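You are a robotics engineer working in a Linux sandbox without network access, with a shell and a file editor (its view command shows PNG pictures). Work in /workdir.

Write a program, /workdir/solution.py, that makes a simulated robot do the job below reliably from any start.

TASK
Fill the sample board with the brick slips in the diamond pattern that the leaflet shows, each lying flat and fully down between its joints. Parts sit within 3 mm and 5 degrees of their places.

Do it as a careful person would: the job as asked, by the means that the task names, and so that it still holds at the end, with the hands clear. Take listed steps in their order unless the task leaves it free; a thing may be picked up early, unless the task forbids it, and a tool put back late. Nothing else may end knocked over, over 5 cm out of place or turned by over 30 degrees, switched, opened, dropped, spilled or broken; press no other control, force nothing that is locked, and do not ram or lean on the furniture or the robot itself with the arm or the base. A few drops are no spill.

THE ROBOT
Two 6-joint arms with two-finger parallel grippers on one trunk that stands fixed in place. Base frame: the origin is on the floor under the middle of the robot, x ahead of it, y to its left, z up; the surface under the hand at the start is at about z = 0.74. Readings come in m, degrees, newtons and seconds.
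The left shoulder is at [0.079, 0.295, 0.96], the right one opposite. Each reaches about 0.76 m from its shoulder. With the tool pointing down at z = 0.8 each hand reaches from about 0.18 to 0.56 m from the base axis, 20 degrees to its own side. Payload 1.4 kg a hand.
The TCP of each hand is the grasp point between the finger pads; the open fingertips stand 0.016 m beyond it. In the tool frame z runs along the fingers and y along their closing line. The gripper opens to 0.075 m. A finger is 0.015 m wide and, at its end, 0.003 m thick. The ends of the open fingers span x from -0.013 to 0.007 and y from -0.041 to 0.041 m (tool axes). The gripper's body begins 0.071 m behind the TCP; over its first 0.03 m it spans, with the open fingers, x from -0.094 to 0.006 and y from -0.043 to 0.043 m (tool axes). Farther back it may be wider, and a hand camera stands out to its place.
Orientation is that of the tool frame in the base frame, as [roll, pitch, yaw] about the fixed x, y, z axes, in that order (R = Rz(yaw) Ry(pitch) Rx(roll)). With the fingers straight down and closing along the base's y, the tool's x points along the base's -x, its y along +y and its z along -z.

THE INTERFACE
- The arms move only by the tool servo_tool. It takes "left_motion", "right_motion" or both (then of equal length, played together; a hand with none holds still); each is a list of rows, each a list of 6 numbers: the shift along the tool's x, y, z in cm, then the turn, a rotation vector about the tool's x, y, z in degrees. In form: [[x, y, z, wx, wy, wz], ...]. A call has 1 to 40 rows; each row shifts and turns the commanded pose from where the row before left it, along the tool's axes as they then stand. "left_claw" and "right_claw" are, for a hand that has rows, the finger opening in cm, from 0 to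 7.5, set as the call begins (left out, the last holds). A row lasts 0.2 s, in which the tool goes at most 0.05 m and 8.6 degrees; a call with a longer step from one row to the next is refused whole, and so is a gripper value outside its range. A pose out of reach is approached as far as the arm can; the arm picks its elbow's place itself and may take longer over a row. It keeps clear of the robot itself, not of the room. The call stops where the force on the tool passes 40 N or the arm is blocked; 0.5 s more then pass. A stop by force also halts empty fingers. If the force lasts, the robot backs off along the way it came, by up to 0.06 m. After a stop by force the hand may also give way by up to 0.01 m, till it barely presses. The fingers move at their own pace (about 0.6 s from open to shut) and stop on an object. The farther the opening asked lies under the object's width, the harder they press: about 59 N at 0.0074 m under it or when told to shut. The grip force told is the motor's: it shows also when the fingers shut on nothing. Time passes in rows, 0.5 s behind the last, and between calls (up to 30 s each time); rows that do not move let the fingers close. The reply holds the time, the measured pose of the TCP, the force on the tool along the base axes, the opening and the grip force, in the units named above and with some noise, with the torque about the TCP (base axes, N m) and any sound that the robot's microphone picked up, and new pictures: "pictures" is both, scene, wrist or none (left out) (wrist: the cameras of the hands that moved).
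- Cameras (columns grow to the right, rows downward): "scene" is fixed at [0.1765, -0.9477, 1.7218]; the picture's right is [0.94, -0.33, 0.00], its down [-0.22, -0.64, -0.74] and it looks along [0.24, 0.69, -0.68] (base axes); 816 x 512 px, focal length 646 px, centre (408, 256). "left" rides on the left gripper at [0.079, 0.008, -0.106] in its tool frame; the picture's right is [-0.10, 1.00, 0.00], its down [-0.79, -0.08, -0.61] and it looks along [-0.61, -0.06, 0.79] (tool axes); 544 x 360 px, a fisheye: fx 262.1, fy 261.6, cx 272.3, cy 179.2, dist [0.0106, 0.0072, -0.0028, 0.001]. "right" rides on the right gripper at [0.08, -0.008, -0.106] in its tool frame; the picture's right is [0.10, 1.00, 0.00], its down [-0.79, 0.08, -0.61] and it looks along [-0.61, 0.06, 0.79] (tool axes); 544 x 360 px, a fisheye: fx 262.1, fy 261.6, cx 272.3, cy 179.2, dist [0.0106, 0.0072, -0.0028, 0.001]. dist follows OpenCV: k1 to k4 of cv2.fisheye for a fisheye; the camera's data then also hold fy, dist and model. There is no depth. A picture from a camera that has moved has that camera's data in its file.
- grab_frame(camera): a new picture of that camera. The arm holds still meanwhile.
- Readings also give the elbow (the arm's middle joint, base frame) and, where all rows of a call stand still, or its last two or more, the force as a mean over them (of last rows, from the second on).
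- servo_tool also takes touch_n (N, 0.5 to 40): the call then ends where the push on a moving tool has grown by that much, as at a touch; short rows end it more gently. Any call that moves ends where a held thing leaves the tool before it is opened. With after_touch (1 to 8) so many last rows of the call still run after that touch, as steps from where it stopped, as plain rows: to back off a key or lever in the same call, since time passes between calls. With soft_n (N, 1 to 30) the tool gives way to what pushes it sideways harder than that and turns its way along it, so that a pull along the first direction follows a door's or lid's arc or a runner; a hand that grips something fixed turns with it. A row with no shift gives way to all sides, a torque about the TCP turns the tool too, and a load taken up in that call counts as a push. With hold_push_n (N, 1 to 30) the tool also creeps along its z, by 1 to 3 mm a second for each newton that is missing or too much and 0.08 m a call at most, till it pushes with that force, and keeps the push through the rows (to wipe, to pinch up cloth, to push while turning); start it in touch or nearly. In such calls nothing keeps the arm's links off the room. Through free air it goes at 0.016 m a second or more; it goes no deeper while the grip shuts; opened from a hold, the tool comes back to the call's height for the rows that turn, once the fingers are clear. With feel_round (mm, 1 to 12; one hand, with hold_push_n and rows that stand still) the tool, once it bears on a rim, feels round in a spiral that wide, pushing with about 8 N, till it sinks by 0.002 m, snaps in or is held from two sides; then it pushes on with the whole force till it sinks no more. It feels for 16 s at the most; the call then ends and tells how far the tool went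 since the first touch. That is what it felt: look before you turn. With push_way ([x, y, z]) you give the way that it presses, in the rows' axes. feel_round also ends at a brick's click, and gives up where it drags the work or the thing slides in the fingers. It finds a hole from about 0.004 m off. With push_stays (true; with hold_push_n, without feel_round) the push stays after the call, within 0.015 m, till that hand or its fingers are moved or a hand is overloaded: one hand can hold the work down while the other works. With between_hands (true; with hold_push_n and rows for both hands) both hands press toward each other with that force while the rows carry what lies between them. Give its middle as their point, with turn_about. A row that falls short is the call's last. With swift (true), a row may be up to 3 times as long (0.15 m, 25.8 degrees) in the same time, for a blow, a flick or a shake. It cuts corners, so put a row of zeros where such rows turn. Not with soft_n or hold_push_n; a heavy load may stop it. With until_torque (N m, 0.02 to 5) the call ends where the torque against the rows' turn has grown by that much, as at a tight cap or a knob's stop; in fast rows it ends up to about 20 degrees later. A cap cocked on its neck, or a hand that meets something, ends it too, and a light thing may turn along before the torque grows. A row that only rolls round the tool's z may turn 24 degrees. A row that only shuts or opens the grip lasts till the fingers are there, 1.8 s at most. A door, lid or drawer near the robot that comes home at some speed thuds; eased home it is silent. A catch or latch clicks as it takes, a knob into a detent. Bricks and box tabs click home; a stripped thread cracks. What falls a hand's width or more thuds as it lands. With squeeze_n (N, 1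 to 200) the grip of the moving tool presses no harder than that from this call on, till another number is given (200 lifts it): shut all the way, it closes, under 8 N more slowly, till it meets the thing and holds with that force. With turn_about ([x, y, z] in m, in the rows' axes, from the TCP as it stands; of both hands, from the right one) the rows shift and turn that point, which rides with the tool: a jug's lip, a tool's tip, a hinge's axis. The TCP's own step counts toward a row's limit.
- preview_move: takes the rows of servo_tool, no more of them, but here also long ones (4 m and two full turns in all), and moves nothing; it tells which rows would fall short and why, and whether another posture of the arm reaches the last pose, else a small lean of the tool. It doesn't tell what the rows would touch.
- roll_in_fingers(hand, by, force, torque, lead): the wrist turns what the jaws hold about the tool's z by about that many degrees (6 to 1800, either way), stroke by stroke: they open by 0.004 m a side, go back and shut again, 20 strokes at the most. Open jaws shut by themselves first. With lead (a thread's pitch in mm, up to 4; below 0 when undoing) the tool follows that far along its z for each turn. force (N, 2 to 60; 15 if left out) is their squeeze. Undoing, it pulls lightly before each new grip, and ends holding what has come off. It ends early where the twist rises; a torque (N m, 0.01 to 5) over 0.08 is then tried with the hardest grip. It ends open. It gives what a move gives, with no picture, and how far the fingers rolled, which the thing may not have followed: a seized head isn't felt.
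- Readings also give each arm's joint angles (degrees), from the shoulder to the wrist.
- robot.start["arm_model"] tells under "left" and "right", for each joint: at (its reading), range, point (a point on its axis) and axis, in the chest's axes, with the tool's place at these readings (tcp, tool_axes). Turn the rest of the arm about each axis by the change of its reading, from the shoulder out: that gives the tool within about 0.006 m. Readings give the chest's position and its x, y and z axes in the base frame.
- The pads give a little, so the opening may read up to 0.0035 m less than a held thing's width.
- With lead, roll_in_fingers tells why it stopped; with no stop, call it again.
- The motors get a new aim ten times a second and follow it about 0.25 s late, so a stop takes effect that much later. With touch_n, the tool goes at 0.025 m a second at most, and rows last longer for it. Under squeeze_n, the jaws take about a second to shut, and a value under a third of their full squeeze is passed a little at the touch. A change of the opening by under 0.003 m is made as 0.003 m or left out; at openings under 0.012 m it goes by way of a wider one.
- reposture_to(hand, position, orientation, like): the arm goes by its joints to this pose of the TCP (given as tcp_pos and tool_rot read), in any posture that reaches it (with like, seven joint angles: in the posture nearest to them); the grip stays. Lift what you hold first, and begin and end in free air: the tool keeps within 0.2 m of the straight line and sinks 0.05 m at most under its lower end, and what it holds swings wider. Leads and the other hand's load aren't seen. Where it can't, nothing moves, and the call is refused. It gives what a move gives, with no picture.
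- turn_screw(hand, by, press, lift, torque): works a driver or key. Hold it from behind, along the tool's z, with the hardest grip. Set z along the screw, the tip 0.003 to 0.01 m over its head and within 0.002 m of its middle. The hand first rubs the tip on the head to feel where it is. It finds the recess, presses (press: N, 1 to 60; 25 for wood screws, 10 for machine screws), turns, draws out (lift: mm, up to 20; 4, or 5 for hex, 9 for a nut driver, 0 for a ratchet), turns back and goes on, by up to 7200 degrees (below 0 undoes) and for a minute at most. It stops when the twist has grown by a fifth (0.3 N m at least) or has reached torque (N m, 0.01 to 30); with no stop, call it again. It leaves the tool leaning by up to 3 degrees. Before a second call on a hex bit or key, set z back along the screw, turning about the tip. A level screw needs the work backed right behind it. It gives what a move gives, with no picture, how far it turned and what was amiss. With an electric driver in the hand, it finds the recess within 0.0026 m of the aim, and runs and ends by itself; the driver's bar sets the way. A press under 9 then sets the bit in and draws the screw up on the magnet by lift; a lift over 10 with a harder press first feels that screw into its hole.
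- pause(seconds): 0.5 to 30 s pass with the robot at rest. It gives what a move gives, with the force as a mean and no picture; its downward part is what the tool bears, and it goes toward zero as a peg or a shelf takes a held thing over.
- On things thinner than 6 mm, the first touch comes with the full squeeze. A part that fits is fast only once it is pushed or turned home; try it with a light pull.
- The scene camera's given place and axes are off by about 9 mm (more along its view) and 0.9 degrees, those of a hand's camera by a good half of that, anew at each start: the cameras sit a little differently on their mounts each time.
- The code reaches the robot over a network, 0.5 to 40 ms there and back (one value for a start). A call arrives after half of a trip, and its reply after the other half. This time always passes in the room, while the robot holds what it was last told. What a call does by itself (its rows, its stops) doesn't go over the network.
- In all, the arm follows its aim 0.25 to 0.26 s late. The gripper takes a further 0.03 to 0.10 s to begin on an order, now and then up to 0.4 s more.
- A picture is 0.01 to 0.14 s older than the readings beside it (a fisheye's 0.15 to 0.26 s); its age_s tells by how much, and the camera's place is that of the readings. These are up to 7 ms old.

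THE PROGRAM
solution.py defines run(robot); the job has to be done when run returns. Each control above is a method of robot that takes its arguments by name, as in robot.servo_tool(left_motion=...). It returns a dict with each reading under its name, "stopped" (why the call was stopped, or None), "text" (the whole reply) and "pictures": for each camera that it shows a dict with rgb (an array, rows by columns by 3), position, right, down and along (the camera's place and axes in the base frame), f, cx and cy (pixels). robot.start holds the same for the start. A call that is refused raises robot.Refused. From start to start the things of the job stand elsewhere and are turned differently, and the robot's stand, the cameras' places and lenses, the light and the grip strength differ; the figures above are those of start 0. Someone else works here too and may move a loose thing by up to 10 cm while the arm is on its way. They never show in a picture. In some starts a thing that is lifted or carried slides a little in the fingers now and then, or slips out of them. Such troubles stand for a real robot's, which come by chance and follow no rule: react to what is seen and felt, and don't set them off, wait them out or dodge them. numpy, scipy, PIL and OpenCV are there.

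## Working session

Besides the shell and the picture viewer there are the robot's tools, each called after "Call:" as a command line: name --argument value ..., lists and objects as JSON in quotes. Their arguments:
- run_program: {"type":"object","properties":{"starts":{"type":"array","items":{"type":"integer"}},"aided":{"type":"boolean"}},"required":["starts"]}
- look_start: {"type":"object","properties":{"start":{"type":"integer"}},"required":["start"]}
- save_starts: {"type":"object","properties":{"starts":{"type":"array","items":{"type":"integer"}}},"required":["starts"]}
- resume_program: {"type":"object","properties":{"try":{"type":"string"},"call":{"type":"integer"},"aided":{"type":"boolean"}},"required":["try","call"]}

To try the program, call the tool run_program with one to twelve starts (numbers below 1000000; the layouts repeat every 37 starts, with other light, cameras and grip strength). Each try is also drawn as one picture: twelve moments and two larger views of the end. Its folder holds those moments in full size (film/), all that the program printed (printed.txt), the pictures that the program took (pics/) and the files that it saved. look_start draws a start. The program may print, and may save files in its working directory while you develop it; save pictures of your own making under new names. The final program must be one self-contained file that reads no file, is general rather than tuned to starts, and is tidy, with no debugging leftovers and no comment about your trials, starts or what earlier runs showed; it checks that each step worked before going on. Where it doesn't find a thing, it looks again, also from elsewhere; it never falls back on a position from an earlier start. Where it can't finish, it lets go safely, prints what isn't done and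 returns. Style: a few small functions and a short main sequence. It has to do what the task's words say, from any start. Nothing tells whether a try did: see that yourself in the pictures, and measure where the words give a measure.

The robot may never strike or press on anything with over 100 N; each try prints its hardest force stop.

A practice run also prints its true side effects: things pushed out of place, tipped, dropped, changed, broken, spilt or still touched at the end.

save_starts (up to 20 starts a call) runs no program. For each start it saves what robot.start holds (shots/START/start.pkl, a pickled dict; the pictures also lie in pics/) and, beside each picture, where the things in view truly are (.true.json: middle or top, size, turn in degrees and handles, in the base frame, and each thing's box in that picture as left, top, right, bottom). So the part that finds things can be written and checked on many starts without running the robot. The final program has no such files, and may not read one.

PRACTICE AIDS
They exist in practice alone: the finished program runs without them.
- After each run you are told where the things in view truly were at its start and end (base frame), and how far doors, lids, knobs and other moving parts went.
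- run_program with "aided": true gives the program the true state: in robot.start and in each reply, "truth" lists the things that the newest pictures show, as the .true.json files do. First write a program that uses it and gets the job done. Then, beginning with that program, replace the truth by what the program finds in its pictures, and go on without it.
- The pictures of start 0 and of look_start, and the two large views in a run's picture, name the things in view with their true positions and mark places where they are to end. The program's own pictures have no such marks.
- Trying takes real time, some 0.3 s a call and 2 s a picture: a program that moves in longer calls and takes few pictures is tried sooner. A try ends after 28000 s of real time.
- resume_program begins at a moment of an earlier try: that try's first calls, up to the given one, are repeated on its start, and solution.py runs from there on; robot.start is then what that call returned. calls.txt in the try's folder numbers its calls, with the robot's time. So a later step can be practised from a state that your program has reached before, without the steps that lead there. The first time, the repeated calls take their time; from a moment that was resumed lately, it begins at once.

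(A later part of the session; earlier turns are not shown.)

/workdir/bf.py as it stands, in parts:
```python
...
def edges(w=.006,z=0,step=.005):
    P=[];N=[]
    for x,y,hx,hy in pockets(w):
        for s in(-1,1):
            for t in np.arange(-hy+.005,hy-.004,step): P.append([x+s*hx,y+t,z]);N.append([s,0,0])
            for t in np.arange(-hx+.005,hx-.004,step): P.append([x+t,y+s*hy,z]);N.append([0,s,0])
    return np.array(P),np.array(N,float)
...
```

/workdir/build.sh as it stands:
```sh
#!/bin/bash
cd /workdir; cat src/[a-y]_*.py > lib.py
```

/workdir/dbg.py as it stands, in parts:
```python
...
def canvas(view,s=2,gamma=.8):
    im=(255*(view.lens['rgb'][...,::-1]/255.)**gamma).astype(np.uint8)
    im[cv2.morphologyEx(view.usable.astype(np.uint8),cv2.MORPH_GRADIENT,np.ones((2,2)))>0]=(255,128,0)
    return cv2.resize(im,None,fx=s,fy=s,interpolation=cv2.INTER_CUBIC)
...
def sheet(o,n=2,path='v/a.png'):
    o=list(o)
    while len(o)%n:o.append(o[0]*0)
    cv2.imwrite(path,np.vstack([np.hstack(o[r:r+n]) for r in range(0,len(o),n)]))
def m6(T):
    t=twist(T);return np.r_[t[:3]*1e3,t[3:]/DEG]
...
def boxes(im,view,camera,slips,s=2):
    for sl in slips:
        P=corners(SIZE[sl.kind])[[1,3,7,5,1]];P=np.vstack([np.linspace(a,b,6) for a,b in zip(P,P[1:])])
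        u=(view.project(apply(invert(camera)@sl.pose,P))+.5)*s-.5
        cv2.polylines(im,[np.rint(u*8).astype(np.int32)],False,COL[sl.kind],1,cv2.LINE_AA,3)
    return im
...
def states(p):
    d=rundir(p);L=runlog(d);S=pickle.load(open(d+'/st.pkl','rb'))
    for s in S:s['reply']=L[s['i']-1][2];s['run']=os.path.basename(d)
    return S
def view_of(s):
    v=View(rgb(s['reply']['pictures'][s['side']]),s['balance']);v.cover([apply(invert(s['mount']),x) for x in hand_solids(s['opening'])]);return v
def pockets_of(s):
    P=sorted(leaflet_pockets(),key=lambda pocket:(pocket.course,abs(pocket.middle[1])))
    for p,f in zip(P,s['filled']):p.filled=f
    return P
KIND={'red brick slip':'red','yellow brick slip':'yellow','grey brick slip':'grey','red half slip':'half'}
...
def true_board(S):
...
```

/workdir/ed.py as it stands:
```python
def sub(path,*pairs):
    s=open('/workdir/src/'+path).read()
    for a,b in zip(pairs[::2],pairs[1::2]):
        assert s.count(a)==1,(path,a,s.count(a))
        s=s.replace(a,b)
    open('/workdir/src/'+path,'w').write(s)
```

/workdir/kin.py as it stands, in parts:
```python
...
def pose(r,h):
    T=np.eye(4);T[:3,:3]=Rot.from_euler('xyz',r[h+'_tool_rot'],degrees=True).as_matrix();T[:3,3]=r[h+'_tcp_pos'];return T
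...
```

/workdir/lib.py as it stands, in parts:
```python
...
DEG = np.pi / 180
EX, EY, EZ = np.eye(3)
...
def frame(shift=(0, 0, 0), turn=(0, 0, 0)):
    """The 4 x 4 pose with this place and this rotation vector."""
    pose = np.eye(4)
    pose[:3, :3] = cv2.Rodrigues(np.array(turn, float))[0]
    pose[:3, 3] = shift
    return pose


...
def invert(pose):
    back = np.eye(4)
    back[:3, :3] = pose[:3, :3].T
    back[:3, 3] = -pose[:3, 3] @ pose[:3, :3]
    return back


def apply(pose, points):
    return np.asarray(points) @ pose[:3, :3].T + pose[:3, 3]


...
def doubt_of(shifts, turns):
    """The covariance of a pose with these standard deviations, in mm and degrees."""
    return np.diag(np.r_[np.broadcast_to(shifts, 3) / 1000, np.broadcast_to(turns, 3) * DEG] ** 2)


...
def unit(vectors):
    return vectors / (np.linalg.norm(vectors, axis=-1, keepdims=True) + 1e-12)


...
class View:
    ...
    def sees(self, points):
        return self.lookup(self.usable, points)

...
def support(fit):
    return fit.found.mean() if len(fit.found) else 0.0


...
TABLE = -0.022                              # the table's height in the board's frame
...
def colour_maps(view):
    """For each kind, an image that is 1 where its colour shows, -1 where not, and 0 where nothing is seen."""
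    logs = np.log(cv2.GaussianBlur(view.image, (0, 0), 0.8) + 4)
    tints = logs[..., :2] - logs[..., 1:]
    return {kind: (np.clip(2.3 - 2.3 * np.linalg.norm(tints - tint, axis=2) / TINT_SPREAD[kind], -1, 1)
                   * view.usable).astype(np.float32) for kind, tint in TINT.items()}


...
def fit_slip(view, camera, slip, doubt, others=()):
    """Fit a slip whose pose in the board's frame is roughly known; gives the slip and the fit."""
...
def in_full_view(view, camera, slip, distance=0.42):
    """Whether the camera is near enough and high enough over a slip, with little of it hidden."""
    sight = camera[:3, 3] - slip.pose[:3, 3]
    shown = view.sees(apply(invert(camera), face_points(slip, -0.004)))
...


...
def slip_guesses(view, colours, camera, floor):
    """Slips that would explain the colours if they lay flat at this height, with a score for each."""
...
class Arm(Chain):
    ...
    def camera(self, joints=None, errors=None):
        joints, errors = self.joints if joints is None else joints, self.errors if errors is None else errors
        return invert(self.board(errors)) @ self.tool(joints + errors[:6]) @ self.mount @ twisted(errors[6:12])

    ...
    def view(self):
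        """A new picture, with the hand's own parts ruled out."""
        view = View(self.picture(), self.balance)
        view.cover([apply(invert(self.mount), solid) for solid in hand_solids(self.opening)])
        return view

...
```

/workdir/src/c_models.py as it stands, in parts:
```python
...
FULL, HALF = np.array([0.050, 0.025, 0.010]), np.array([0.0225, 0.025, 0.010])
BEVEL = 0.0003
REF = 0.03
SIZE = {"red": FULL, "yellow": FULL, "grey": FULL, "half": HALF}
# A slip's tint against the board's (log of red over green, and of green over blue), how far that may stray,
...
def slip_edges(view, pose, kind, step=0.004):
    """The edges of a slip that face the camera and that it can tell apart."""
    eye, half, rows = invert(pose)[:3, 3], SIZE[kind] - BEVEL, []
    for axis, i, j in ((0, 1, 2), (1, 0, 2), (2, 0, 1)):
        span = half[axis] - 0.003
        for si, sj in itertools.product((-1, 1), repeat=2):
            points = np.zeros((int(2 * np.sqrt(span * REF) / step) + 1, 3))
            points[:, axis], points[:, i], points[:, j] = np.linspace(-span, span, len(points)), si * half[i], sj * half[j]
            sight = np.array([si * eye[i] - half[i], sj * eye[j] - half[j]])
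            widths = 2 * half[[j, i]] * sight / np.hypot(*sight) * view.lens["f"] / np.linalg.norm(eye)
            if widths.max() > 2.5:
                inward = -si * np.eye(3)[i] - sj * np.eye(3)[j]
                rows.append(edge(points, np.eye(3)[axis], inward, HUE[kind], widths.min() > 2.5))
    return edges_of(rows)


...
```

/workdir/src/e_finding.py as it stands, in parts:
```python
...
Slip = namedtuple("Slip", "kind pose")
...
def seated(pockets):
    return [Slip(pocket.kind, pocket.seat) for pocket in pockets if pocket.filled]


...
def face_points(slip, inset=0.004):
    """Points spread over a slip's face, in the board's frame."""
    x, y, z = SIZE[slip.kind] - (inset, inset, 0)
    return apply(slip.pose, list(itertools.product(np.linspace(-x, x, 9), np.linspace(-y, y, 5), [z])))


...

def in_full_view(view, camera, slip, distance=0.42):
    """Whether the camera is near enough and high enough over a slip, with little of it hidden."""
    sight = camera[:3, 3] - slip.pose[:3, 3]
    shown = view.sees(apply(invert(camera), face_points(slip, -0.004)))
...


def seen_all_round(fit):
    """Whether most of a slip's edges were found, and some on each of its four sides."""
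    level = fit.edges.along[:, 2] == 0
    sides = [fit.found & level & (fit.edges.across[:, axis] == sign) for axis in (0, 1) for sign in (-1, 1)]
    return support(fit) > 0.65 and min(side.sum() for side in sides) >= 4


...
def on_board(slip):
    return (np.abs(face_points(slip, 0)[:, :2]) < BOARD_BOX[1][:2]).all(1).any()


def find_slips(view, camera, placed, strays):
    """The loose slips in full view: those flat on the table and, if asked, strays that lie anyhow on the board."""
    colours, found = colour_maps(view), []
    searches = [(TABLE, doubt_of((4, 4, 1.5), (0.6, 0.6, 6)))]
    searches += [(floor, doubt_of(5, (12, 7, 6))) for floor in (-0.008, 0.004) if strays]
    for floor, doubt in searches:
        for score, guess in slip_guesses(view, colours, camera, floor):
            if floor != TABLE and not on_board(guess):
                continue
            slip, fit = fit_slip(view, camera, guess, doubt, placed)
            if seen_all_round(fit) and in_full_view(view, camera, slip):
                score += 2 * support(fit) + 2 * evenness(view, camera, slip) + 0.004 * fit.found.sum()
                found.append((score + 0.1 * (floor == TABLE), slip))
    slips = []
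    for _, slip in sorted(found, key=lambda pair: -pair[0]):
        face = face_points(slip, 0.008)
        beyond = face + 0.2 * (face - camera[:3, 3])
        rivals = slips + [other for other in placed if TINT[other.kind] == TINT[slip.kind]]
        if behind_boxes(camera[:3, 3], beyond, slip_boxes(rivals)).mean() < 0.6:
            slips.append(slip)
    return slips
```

View /workdir/v/a.png

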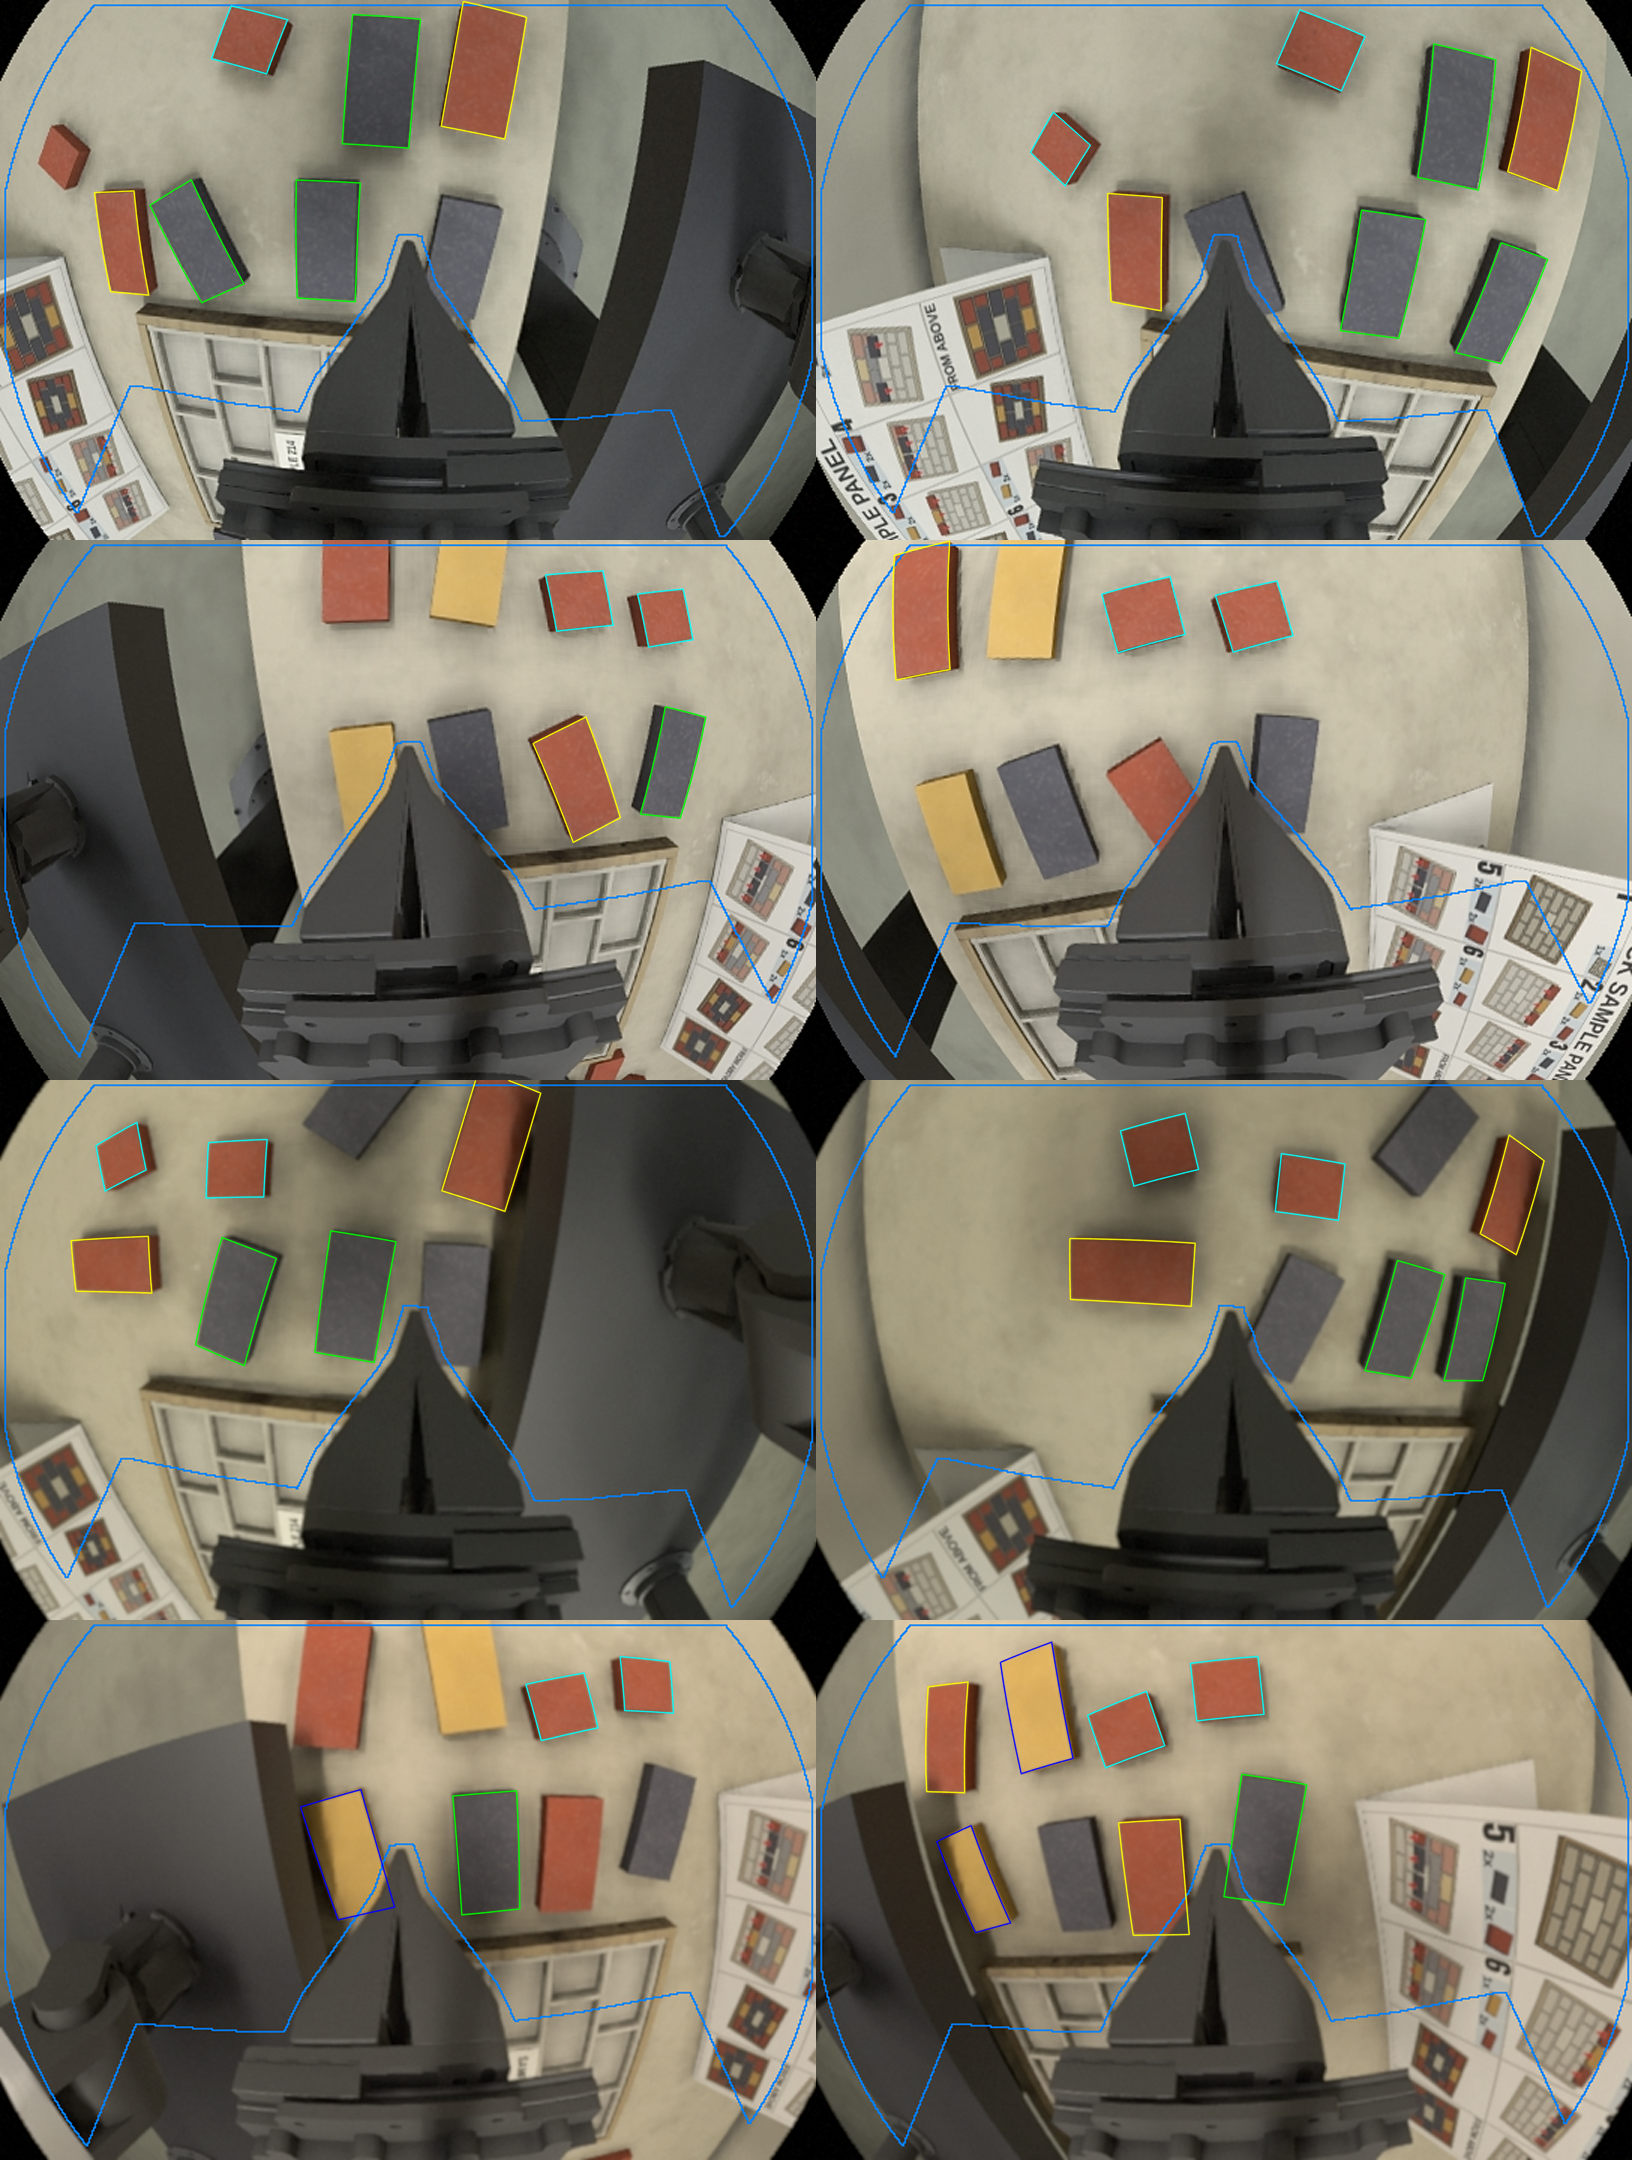

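```bash
cd /workdir && cat > /tmp/e.py <<'E'
from ed import sub
sub('c_models.py','''int(2 * np.sqrt(span * REF) / step) + 1''','''int((span + 0.026) / step)''','''BEVEL = 0.0003
REF = 0.03
''','''BEVEL = 0.00025
''')
E
python /tmp/e.py; ./build.sh; cat > t.py <<'E'
from dbg import *
np.set_printoptions(precision=1,suppress=True,linewidth=200)
for p in('012_start4','012_start19'):
  for s in states(p):
    if s['who']=='scan' and s['i']in(24,26):
        print(p,s['i'],m6(s['cam']))
        v=view_of(s);C=colour_maps(v);cam=s['cam']
        for sc,g in slip_guesses(v,C,cam,TABLE):
            sl,f=fit_slip(v,cam,g,doubt_of((4,4,1.5),(.6,.6,6)))
            level = f.edges.along[:, 2] == 0
            sides = [int((f.found & level & (f.edges.across[:, axis] == sign)).sum()) for axis in (0, 1) for sign in (-1, 1)]
            if g.kind!='half' or sc>1.1:print('  %6s %.2f'%(g.kind,sc),m6(sl.pose),'sup %.2f'%support(f),len(f.found),sides,in_full_view(v,cam,sl))
E
python t.py
```

```text
012_start4 24 [-81.9 359.6 296.9 158.6  -7.3  -2.8]
     red 0.89 [-118.8  445.6  -12.     0.1   -0.1   83.7] sup 0.73 49 [0, 10, 11, 11] False
     red 1.45 [ 48.2 255.1 -13.1   0.1   0.  113.4] sup 0.94 93 [22, 11, 18, 18] True
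  yellow 0.83 [-129.4  266.9  -11.9    0.     0.    90.3] sup 0.63 46 [11, 0, 16, 2] False
  yellow 0.90 [-33.4 437.7 -11.9   0.   -0.1  77.6] sup 0.78 49 [0, 9, 10, 12] False
    grey 0.79 [-416.7  153.8  -11.2    0.    -0.1   -0.5] sup 0.14 97 [11, 0, 1, 0] False
    grey 0.75 [-417.2  270.4  -11.5    0.    -0.1   -0.7] sup 0.17 93 [11, 0, 0, 3] False
    grey 0.72 [-416.9  328.   -11.3   -0.    -0.1    1.7] sup 0.21 85 [11, 1, 0, 4] False
    grey 0.71 [-416.9  373.5  -11.4   -0.    -0.1    0.9] sup 0.13 85 [11, 0, 0, 0] False
    grey 0.83 [-416.8  444.3  -11.2   -0.    -0.1    0.1] sup 0.32 93 [11, 0, 18, 0] False
    grey 0.75 [-391.6  176.2  -10.9   -0.1   -0.    90.1] sup 0.24 103 [1, 0, 2, 18] False
    grey 0.73 [-391.4  268.8  -10.7   -0.1   -0.1   90. ] sup 0.26 100 [0, 1, 5, 18] False
    grey 0.72 [-391.5  352.1  -10.8   -0.    -0.    90.1] sup 0.20 92 [0, 0, 0, 18] False
    grey 0.85 [-391.4  419.1  -10.7   -0.1   -0.    90.1] sup 0.33 92 [11, 0, 0, 18] False
    grey 1.18 [-46.8 269.2 -11.5  -0.2   0.2  97.3] sup 0.74 61 [11, 6, 10, 18] False
    grey 1.36 [146.2 265.1 -13.2   0.1  -0.1  79.8] sup 0.75 92 [11, 11, 21, 18] True
    half 1.26 [-121.9  418.4  -12.3    0.1    0.    84. ] sup 0.62 68 [0, 10, 11, 11] True
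    half 1.26 [-119.2  420.6  -12.3    0.1   -0.1  174.4] sup 0.57 68 [0, 11, 11, 0] True
    half 1.26 [ 37.  280.3 -12.   -0.1   0.2 113. ] sup 0.75 79 [22, 0, 11, 11] True
    half 1.26 [  35.8  277.4  -11.8    0.    -0.2 -157. ] sup 0.48 79 [11, 0, 0, 22] True
    half 1.45 [ 49.9 404.9 -12.1  -0.   -0.1  97.3] sup 1.00 71 [11, 11, 22, 11] True
    half 1.45 [  53.8  408.   -12.    -0.1    0.1 -172.7] sup 0.44 79 [13, 0, 11, 0] True
    half 1.23 [ 58.7 230.8 -12.2  -0.1  -0.  112.5] sup 0.62 90 [0, 11, 21, 11] True
    half 1.23 [  55.6  232.1  -12.     0.1   -0.  -157.8] sup 0.43 79 [11, 0, 11, 0] True
    half 1.42 [131.8 396.3 -12.3   0.   -0.  101.1] sup 1.00 71 [11, 11, 22, 11] True
    half 1.42 [ 129.9  393.3  -12.     0.2   -0.  -168.8] sup 0.55 71 [20, 0, 0, 11] True
012_start4 26 [ 36.7 358.1 286.5 158.7 -11.8  17.3]
     red 1.28 [-117.4  446.2  -13.     0.1   -0.    84.3] sup 1.00 93 [8, 11, 17, 36] True
     red 0.88 [ 50.1 254.4 -12.1  -0.2   0.2 113.5] sup 1.00 58 [22, 0, 12, 8] False
  yellow 1.27 [-128.   264.1  -12.8    0.1    0.2   90.4] sup 0.90 100 [1, 11, 18, 36] True
  yellow 1.19 [-31.2 437.6 -12.3   0.2  -0.   77.4] sup 0.88 75 [0, 11, 16, 24] False
    grey 1.42 [-45.9 266.4 -13.3  -0.3  -0.2  97.7] sup 0.61 100 [2, 11, 17, 17] True
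    grey 1.11 [147.7 265.  -12.5  -0.2   0.1  79. ] sup 0.85 68 [11, 2, 20, 18] False
    half 1.15 [-119.8  418.8  -12.4    0.1   -0.1   84.3] sup 0.73 79 [0, 7, 11, 22] True
    half 1.15 [-117.4  420.4  -12.5    0.2   -0.2  173.8] sup 0.57 79 [0, 22, 11, 0] True
    half 1.25 [ 39.2 279.8 -11.9  -0.2   0.1 113.2] sup 0.85 71 [22, 0, 11, 11] True
    half 1.25 [  42.3  278.5  -11.9   -0.1   -0.2 -156.3] sup 0.61 70 [0, 11, 0, 22] True
    half 1.47 [ 51.8 404.4 -12.1   0.1  -0.1  97.9] sup 0.97 60 [11, 9, 11, 11] True
    half 1.47 [  49.2  405.7  -12.1    0.1    0.1 -172.1] sup 0.63 60 [11, 0, 11, 0] True
    half 1.44 [134.  395.7 -12.5  -0.1  -0.2 101.1] sup 1.00 71 [11, 11, 22, 11] True
    half 1.44 [ 135.6  398.5  -12.1    0.1    0.  -168.6] sup 0.59 71 [12, 11, 11, 0] True
012_start19 24 [-79.2 357.7 296.8 158.8  -7.5  -2.9]
     red 1.32 [-138.1  413.2  -11.9    0.1    0.2   78.1] sup 0.80 61 [0, 11, 17, 6] True
     red 1.40 [ 42.2 260.  -12.9  -0.2  -0.1  87. ] sup 0.86 100 [2, 11, 32, 18] True
     red 0.63 [ 60.2 391.6 -11.8   0.1  -0.2  13. ] sup 0.47 85 [0, 20, 3, 9] True
     red 0.60 [ 89.8 397.6 -11.6  -0.   -0.   13. ] sup 0.25 85 [4, 0, 2, 7] True
  yellow 1.01 [-141.9  274.9  -11.6    0.     0.2   99. ] sup 0.72 60 [8, 4, 17, 1] True
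  yellow 1.14 [-38.8 415.3 -11.   -0.   -0.1  94.2] sup 0.84 58 [0, 11, 15, 15] False
    grey 0.72 [-400.   346.9  -12.     0.    -0.    91.5] sup 0.18 92 [11, 0, 0, 1] False
    grey 0.61 [-389.6  270.8  -12.5    0.    -0.   172.6] sup 0.11 111 [0, 0, 7, 0] False
    grey 0.75 [-388.5  371.9  -12.3    0.     0.     1.1] sup 0.27 85 [0, 0, 15, 0] False
    grey 0.72 [-361.8  347.2  -12.3    0.    -0.    91.7] sup 0.17 92 [8, 0, 0, 0] True
    grey 0.61 [-354.5  288.4  -12.    -0.1   -0.    75. ] sup 0.13 111 [0, 8, 1, 1] True
    grey 0.75 [-330.6  371.5  -12.3    0.     0.     0.5] sup 0.22 85 [0, 0, 18, 0] True
    grey 0.72 [-302.8  346.9  -12.4    0.    -0.    92. ] sup 0.18 92 [11, 0, 0, 0] True
    grey 0.63 [-293.6  235.5  -11.7   -0.    -0.   100.9] sup 0.12 100 [0, 6, 6, 0] True
    grey 0.75 [-286.1  371.8  -12.2    0.     0.     0.9] sup 0.28 85 [0, 0, 18, 0] True
    grey 0.87 [-263.7  212.9  -12.     0.    -0.2    0.4] sup 0.21 111 [11, 4, 0, 6] True
    grey 0.73 [-263.7  309.1  -11.6    0.    -0.    -1.2] sup 0.15 93 [11, 0, 0, 0] True
    grey 0.96 [-263.8  371.8  -11.7    0.    -0.     0.6] sup 0.44 85 [11, 0, 18, 0] True
    grey 0.78 [-238.7  183.   -11.5    0.     0.    89.9] sup 0.24 111 [0, 0, 2, 18] True
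    grey 0.79 [-238.6  220.9  -11.5   -0.     0.    90.1] sup 0.20 111 [0, 0, 1, 18] True
    grey 0.79 [-238.7  261.6  -11.6   -0.     0.    90. ] sup 0.20 100 [0, 0, 0, 18] True
    grey 0.79 [-238.7  291.3  -11.6   -0.     0.    90.2] sup 0.20 100 [0, 0, 0, 18] True
    grey 0.98 [-238.8  346.7  -11.6   -0.     0.    90.3] sup 0.37 92 [11, 0, 0, 18] True
    grey 1.35 [-29.8 267.2 -12.6   0.   -0.   90.8] sup 0.78 82 [9, 11, 18, 18] True
    grey 1.39 [133.  283.4 -13.2   0.2   0.1  76.7] sup 0.63 92 [11, 11, 16, 18] True
    half 1.22 [-143.6  386.4  -11.2    0.2    0.1   78.2] sup 0.73 60 [0, 11, 11, 8] True
    half 1.22 [-146.   389.2  -11.8   -0.    -0.   167.4] sup 0.50 60 [11, 0, 11, 0] True
    half 1.11 [-133.   433.4  -11.2    0.1    0.1   76.9] sup 0.52 56 [0, 0, 10, 5] True
    half 1.11 [-130.4  431.2  -12.1    0.1    0.   168.1] sup 0.42 57 [0, 11, 0, 0] True
    half 1.45 [ 36.2 383.  -12.6  -0.1  -0.2 101.8] sup 1.00 71 [11, 11, 22, 11] True
    half 1.45 [  39.1  381.3  -12.3    0.     0.1 -169.1] sup 0.56 71 [10, 11, 0, 11] True
    half 1.21 [ 40.5 233.3 -12.2  -0.1  -0.1  86.8] sup 0.61 90 [0, 11, 20, 11] True
    half 1.21 [ 38.8 235.4 -12.1  -0.3   0.  177. ] sup 0.50 90 [22, 0, 11, 0] True
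    half 1.20 [ 43.3 287.4 -12.1  -0.2   0.   86.5] sup 0.62 79 [1, 0, 17, 11] True
    half 1.20 [ 40.9 286.6 -12.2  -0.3   0.2 176.1] sup 0.49 79 [20, 0, 0, 11] True
    half 1.38 [115.3 403.8 -12.    0.   -0.1  90.6] sup 0.94 71 [11, 11, 22, 11] True
    half 1.38 [ 113.3  406.4  -12.     0.3    0.3 -179.4] sup 0.54 79 [20, 0, 11, 0] True
012_start19 26 [122.  360.9 297.4 159.2  -7.8  -4.1]
     red 1.27 [-137.   417.8  -12.5    0.2    0.1   77.1] sup 1.00 92 [11, 11, 18, 36] True
     red 1.25 [ 43.8 262.6 -12.    0.2   0.   86.3] sup 0.90 61 [11, 5, 18, 11] True
  yellow 1.15 [-141.   279.2  -12.7    0.1    0.3   99.3] sup 1.00 92 [11, 11, 18, 36] True
  yellow 1.35 [-36.4 419.5 -12.1   0.4   0.3  93.8] sup 1.00 100 [11, 11, 18, 36] True
    grey 1.30 [-29.5 270.  -13.4  -0.4  -0.3  90.2] sup 0.60 100 [6, 11, 17, 17] True
    grey 1.24 [135.2 286.  -12.   -0.    0.1  76.4] sup 0.74 62 [11, 6, 11, 18] True
    half 1.14 [-140.1  392.9  -12.3    0.3   -0.1  167.7] sup 0.58 71 [0, 22, 11, 0] True
    half 1.14 [-142.8  391.1  -12.3   -0.     0.1 -102.5] sup 0.73 71 [11, 0, 22, 11] True
    half 1.17 [-129.4  441.8  -12.5    0.3   -0.   166.5] sup 0.58 71 [0, 22, 0, 11] True
    half 1.17 [-130.7  444.6  -12.4   -0.1    0.1 -103.4] sup 0.73 71 [0, 11, 22, 11] True
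    half 1.42 [ 38.2 386.1 -12.3   0.2   0.  101.5] sup 0.91 79 [11, 11, 11, 15] True
    half 1.42 [  41.4  388.8  -12.2   -0.     0.2 -168.4] sup 0.50 68 [0, 9, 11, 0] True
    half 1.22 [ 45.6 290.1 -11.9   0.2   0.1  87.4] sup 0.74 68 [11, 0, 11, 11] True
    half 1.22 [ 47.5 287.8 -11.9   0.2  -0.3 177.1] sup 0.49 68 [0, 5, 0, 11] True
    half 1.43 [118.6 407.1 -12.1   0.1  -0.1  89.9] sup 0.87 60 [11, 5, 11, 11] True
    half 1.43 [ 115.9  408.6  -12.2    0.     0.1 -180. ] sup 0.42 60 [11, 0, 11, 0] True
```

```bash
cd /workdir && cat > /tmp/e.py <<'E'
from ed import sub
sub('e_finding.py','''def in_full_view(view, camera, slip, distance=0.42):
    """Whether the camera is near enough and high enough over a slip, with little of it hidden."""
    sight = camera[:3, 3] - slip.pose[:3, 3]
    shown = view.sees(apply(invert(camera), face_points(slip, -0.004)))
    return np.linalg.norm(sight) < distance and unit(sight)[2] > 0.5 and shown.mean() > 0.8


def seen_all_round(fit):
    """Whether most of a slip's edges were found, and some on each of its four sides."""
    level = fit.edges.along[:, 2] == 0
    sides = [fit.found & level & (fit.edges.across[:, axis] == sign) for axis in (0, 1) for sign in (-1, 1)]
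    return support(fit) > 0.65 and min(side.sum() for side in sides) >= 4
''','''def share_shown(view, camera, slip, distance=0.44):
    """How much of a slip and its surround is in the picture; 0 if the camera is too far or too low."""
    sight = camera[:3, 3] - slip.pose[:3, 3]
    shown = view.sees(apply(invert(camera), face_points(slip, -0.004)))
    return shown.mean() * (np.linalg.norm(sight) < distance and unit(sight)[2] > 0.5)


def sides_seen(fit):
    """On how many of a slip's four sides edges were found; 0 if too many of all its edges were not."""
    level = fit.edges.along[:, 2] == 0
    sides = [fit.found & level & (fit.edges.across[:, axis] == sign) for axis in (0, 1) for sign in (-1, 1)]
    return sum(side.sum() >= 4 for side in sides) * (support(fit) > 0.58)
''',
'''            if floor != TABLE and not on_board(guess):
                continue
            slip, fit = fit_slip(view, camera, guess, doubt, placed)
            if seen_all_round(fit) and in_full_view(view, camera, slip):
''','''            sides, shown = (3, 0.6) if floor == TABLE and guess.kind != "half" else (4, 0.8)
            if share_shown(view, camera, guess) < shown or not (floor == TABLE or on_board(guess)):
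                continue
            slip, fit = fit_slip(view, camera, guess, doubt, placed)
            if sides_seen(fit) >= sides:
''','"""The loose slips in full view:','"""The loose slips in good view:')
E
python /tmp/e.py; ./build.sh; cat > ev4.py <<'E'
from dbg import *
import sys
np.set_printoptions(precision=1,suppress=True,linewidth=200)
tp=fn=fp=0;E=[]
for p in sys.argv[1:]:
  S=states(p);B=true_board(S)
  for s in S:
    if s['who']!='scan':continue
    v=view_of(s);cam=s['cam'];P=pockets_of(s)
    T=[Slip(KIND[t['name']],invert(B)@frame(t['centre'],EZ*t['yaw']*DEG)) for t in s['reply']['truth'] if t['name'] in KIND]
    T=[t for t in T if not any(np.linalg.norm(t.pose[:3,3]-x.pose[:3,3])<.004 for x in seated(P))]
    F=find_slips(v,cam,seated(P),abs(cam[1,3])<.25 or any(on_board(t) for t in T))
    for f in F:
        m=[t for t in T if t.kind==f.kind and np.linalg.norm(t.pose[:3,3]-f.pose[:3,3])<.015]
        if not m:fp+=1;print('FP',s['run'],s['i'],f.kind,m6(f.pose))
        else:tp+=1;E.append((f.pose[:3,3]-m[0].pose[:3,3])*1e3)
    for t in T:
        if share_shown(v,cam,t)>.85 and not any(t.kind==f.kind and np.linalg.norm(t.pose[:3,3]-f.pose[:3,3])<.015 for f in F):
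            fn+=1;print('FN',s['run'],s['i'],t.kind,m6(t.pose),'dist %.2f'%np.linalg.norm(cam[:3,3]-t.pose[:3,3]))
print(tp,fn,fp,np.mean(E,0),np.std(E,0))
E
(python ev4.py 012_start4 > /tmp/a.txt &  python ev4.py 012_start19 > /tmp/b.txt; wait; cat /tmp/a.txt /tmp/b.txt)
```

```text
FN 012_start4 14 half [  39.3 -424.4  -12.     0.     0.  -107. ] dist 0.31
FN 012_start4 32 half [ 51.8 403.6 -12.    0.    0.  -83. ] dist 0.29
FN 012_start4 44 half [134.8 394.6 -12.    0.    0.  -79. ] dist 0.24
FP 012_start4 66 red [ 47.3 435.2 -13.3   0.1  -0.1  97.8]
147 3 1 [ 0.3 -0.3 -0.6] [1.5 1.9 1.2]
FN 012_start19 28 half [ 37.9 380.9 -12.    0.    0.  -77.9] dist 0.19
FN 012_start19 223 grey [-126.6 -281.5  -12.     0.     0.   -86.9] dist 0.19
FN 012_start19 314 grey [ -45.2 -445.3  -12.     0.     0.    59.1] dist 0.39
FP 012_start19 316 half [-134.6 -391.4  -10.6    0.2   -0.2 -102.6]
FN 012_start19 316 red [-141.3 -416.5  -12.     0.     0.  -100.9] dist 0.42
FN 012_start19 397 yellow [-139.9  272.5  -12.     0.     0.   -79.9] dist 0.20
FN 012_start19 397 red [-136.2  411.5  -12.     0.     0.  -102.9] dist 0.25
130 6 1 [-0.7  0.1 -0.4] [2.2 2.4 1.3]
```

```bash
cd /workdir && cat > show.py <<'E'
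from dbg import *
import sys
np.set_printoptions(precision=1,suppress=True,linewidth=200)
o=[];cache={}
for a in sys.argv[1:]:
    p,i=a.split(':');S=cache.setdefault(p,states(p))
    s=[s for s in S if s['i']==int(i)][0];v=view_of(s);cam=s['cam'];P=pockets_of(s)
    F=find_slips(v,cam,seated(P),True);im=boxes(canvas(v,1.7),v,cam,F,1.7);cv2.putText(im,a,(5,25),0,.8,(0,255,255),2);o.append(im)
    print(a,[(f.kind,m6(f.pose)) for f in F])
sheet(o,2)
E
python show.py 012_start4:{14,32,44,66} 012_start19:{28,223,316,397} >/dev/null
```

```text
(no output)
```

View /workdir/v/a.png

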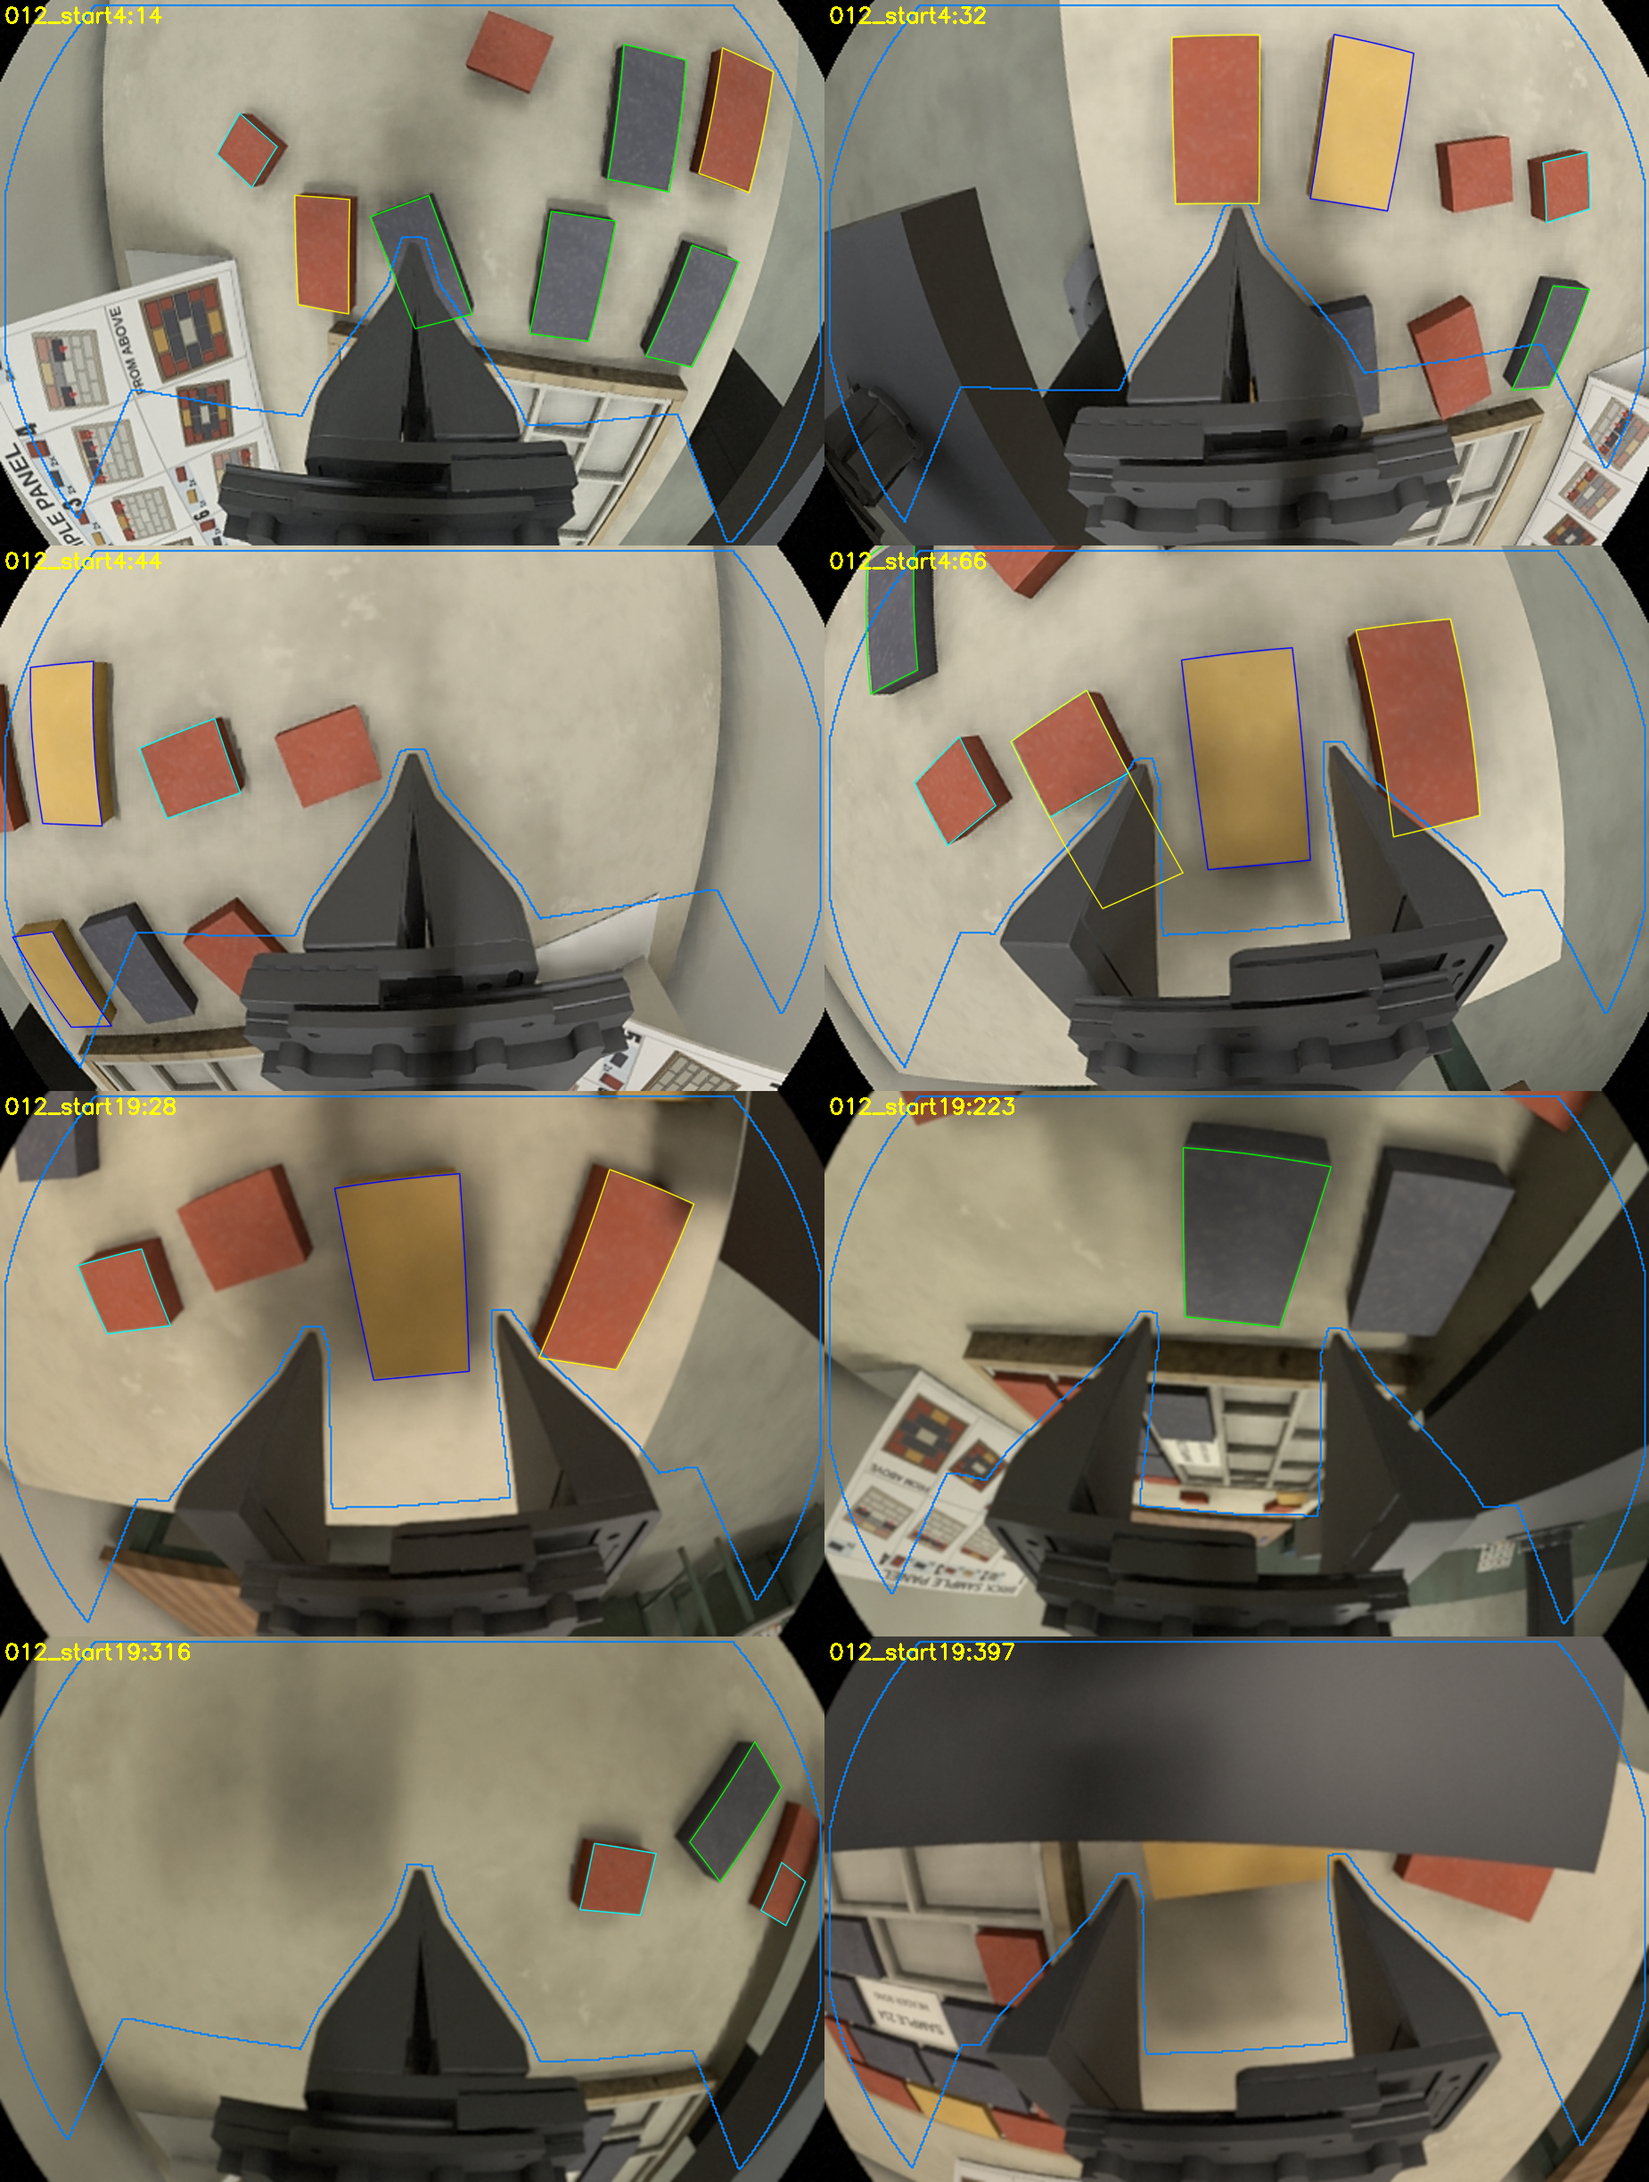

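```bash
cd /workdir && cat > t.py <<'E'
from dbg import *
np.set_printoptions(precision=1,suppress=True,linewidth=200)
for p,i,k,xy in(('012_start4',14,'half',(39,-424)),('012_start4',32,'half',(52,403)),('012_start4',44,'half',(135,395)),('012_start19',28,'half',(38,381)),('012_start19',223,'grey',(-126,-281))):
    s=[s for s in states(p) if s['i']==i][0];print(p,i)
    v=view_of(s);C=colour_maps(v);cam=s['cam']
    for sc,g in slip_guesses(v,C,cam,TABLE):
        if np.linalg.norm(g.pose[:2,3]*1e3-xy)<30:
            sl,f=fit_slip(v,cam,g,doubt_of((4,4,1.5),(.6,.6,6)))
            level = f.edges.along[:, 2] == 0
            sides = [int((f.found & level & (f.edges.across[:, axis] == sign)).sum()) for axis in (0, 1) for sign in (-1, 1)]
            print('  %6s %.2f'%(g.kind,sc),m6(g.pose),m6(sl.pose),'sup %.2f'%support(f),len(f.found),sides,share_shown(v,cam,g))
E
python t.py
```

```text
012_start4 14
    half 1.42 [  41.8 -425.   -12.     0.     0.    75. ] [  40.1 -426.7  -11.6   -0.1    0.    72.9] sup 0.85 60 [2, 11, 11, 11] 1.0
    half 1.42 [  41.8 -425.   -12.     0.     0.   165. ] [  37.5 -426.5  -12.    -0.1    0.   162.6] sup 0.50 60 [11, 0, 0, 9] 0.9777777777777777
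012_start4 32
     red 0.64 [ 75.2 400.4 -12.    0.    0.  172.5] [  79.5  404.4  -11.9    0.2   -0.2 -174.3] sup 0.33 93 [22, 0, 0, 9] 1.0
    half 1.44 [ 51.2 403.4 -12.    0.    0.   97.5] [ 54.6 402.7 -12.4  -0.2  -0.1  97. ] sup 0.86 79 [1, 11, 22, 11] 1.0
    half 1.44 [  51.2  403.4  -12.     0.     0.  -172.5] [  52.2  401.6  -12.2    0.2   -0.2 -174. ] sup 0.49 79 [22, 1, 0, 11] 1.0
012_start4 44
    half 1.42 [135.  396.6 -12.    0.    0.   97.5] [136.5 395.4 -13.   -0.1   0.1 101.2] sup 0.82 60 [0, 11, 11, 11] 1.0
    half 1.42 [ 135.   396.6  -12.     0.     0.  -172.5] [ 139.1  394.8  -12.3   -0.    -0.2 -168.8] sup 0.42 60 [0, 11, 0, 11] 1.0
012_start19 28
     red 0.69 [ 56.3 391.2 -12.    0.    0.   15. ] [ 57.4 394.6 -11.9   0.2  -0.3  12.4] sup 0.32 93 [0, 18, 2, 1] 1.0
    half 1.47 [ 32.3 385.2 -12.    0.    0.  105. ] [ 34.  386.2 -13.6   0.   -0.5 101.4] sup 0.89 79 [11, 2, 22, 11] 1.0
    half 1.47 [  32.3  385.2  -12.     0.     0.  -165. ] [  34.5  388.6  -11.6   -0.     0.4 -168.4] sup 0.33 79 [0, 10, 3, 0] 1.0
012_start19 223
    grey 1.32 [-125.3 -284.   -12.     0.     0.    97.5] [-127.2 -280.7  -14.3    0.2   -0.3   93.5] sup 0.56 111 [11, 11, 18, 17] 0.9777777777777777
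```

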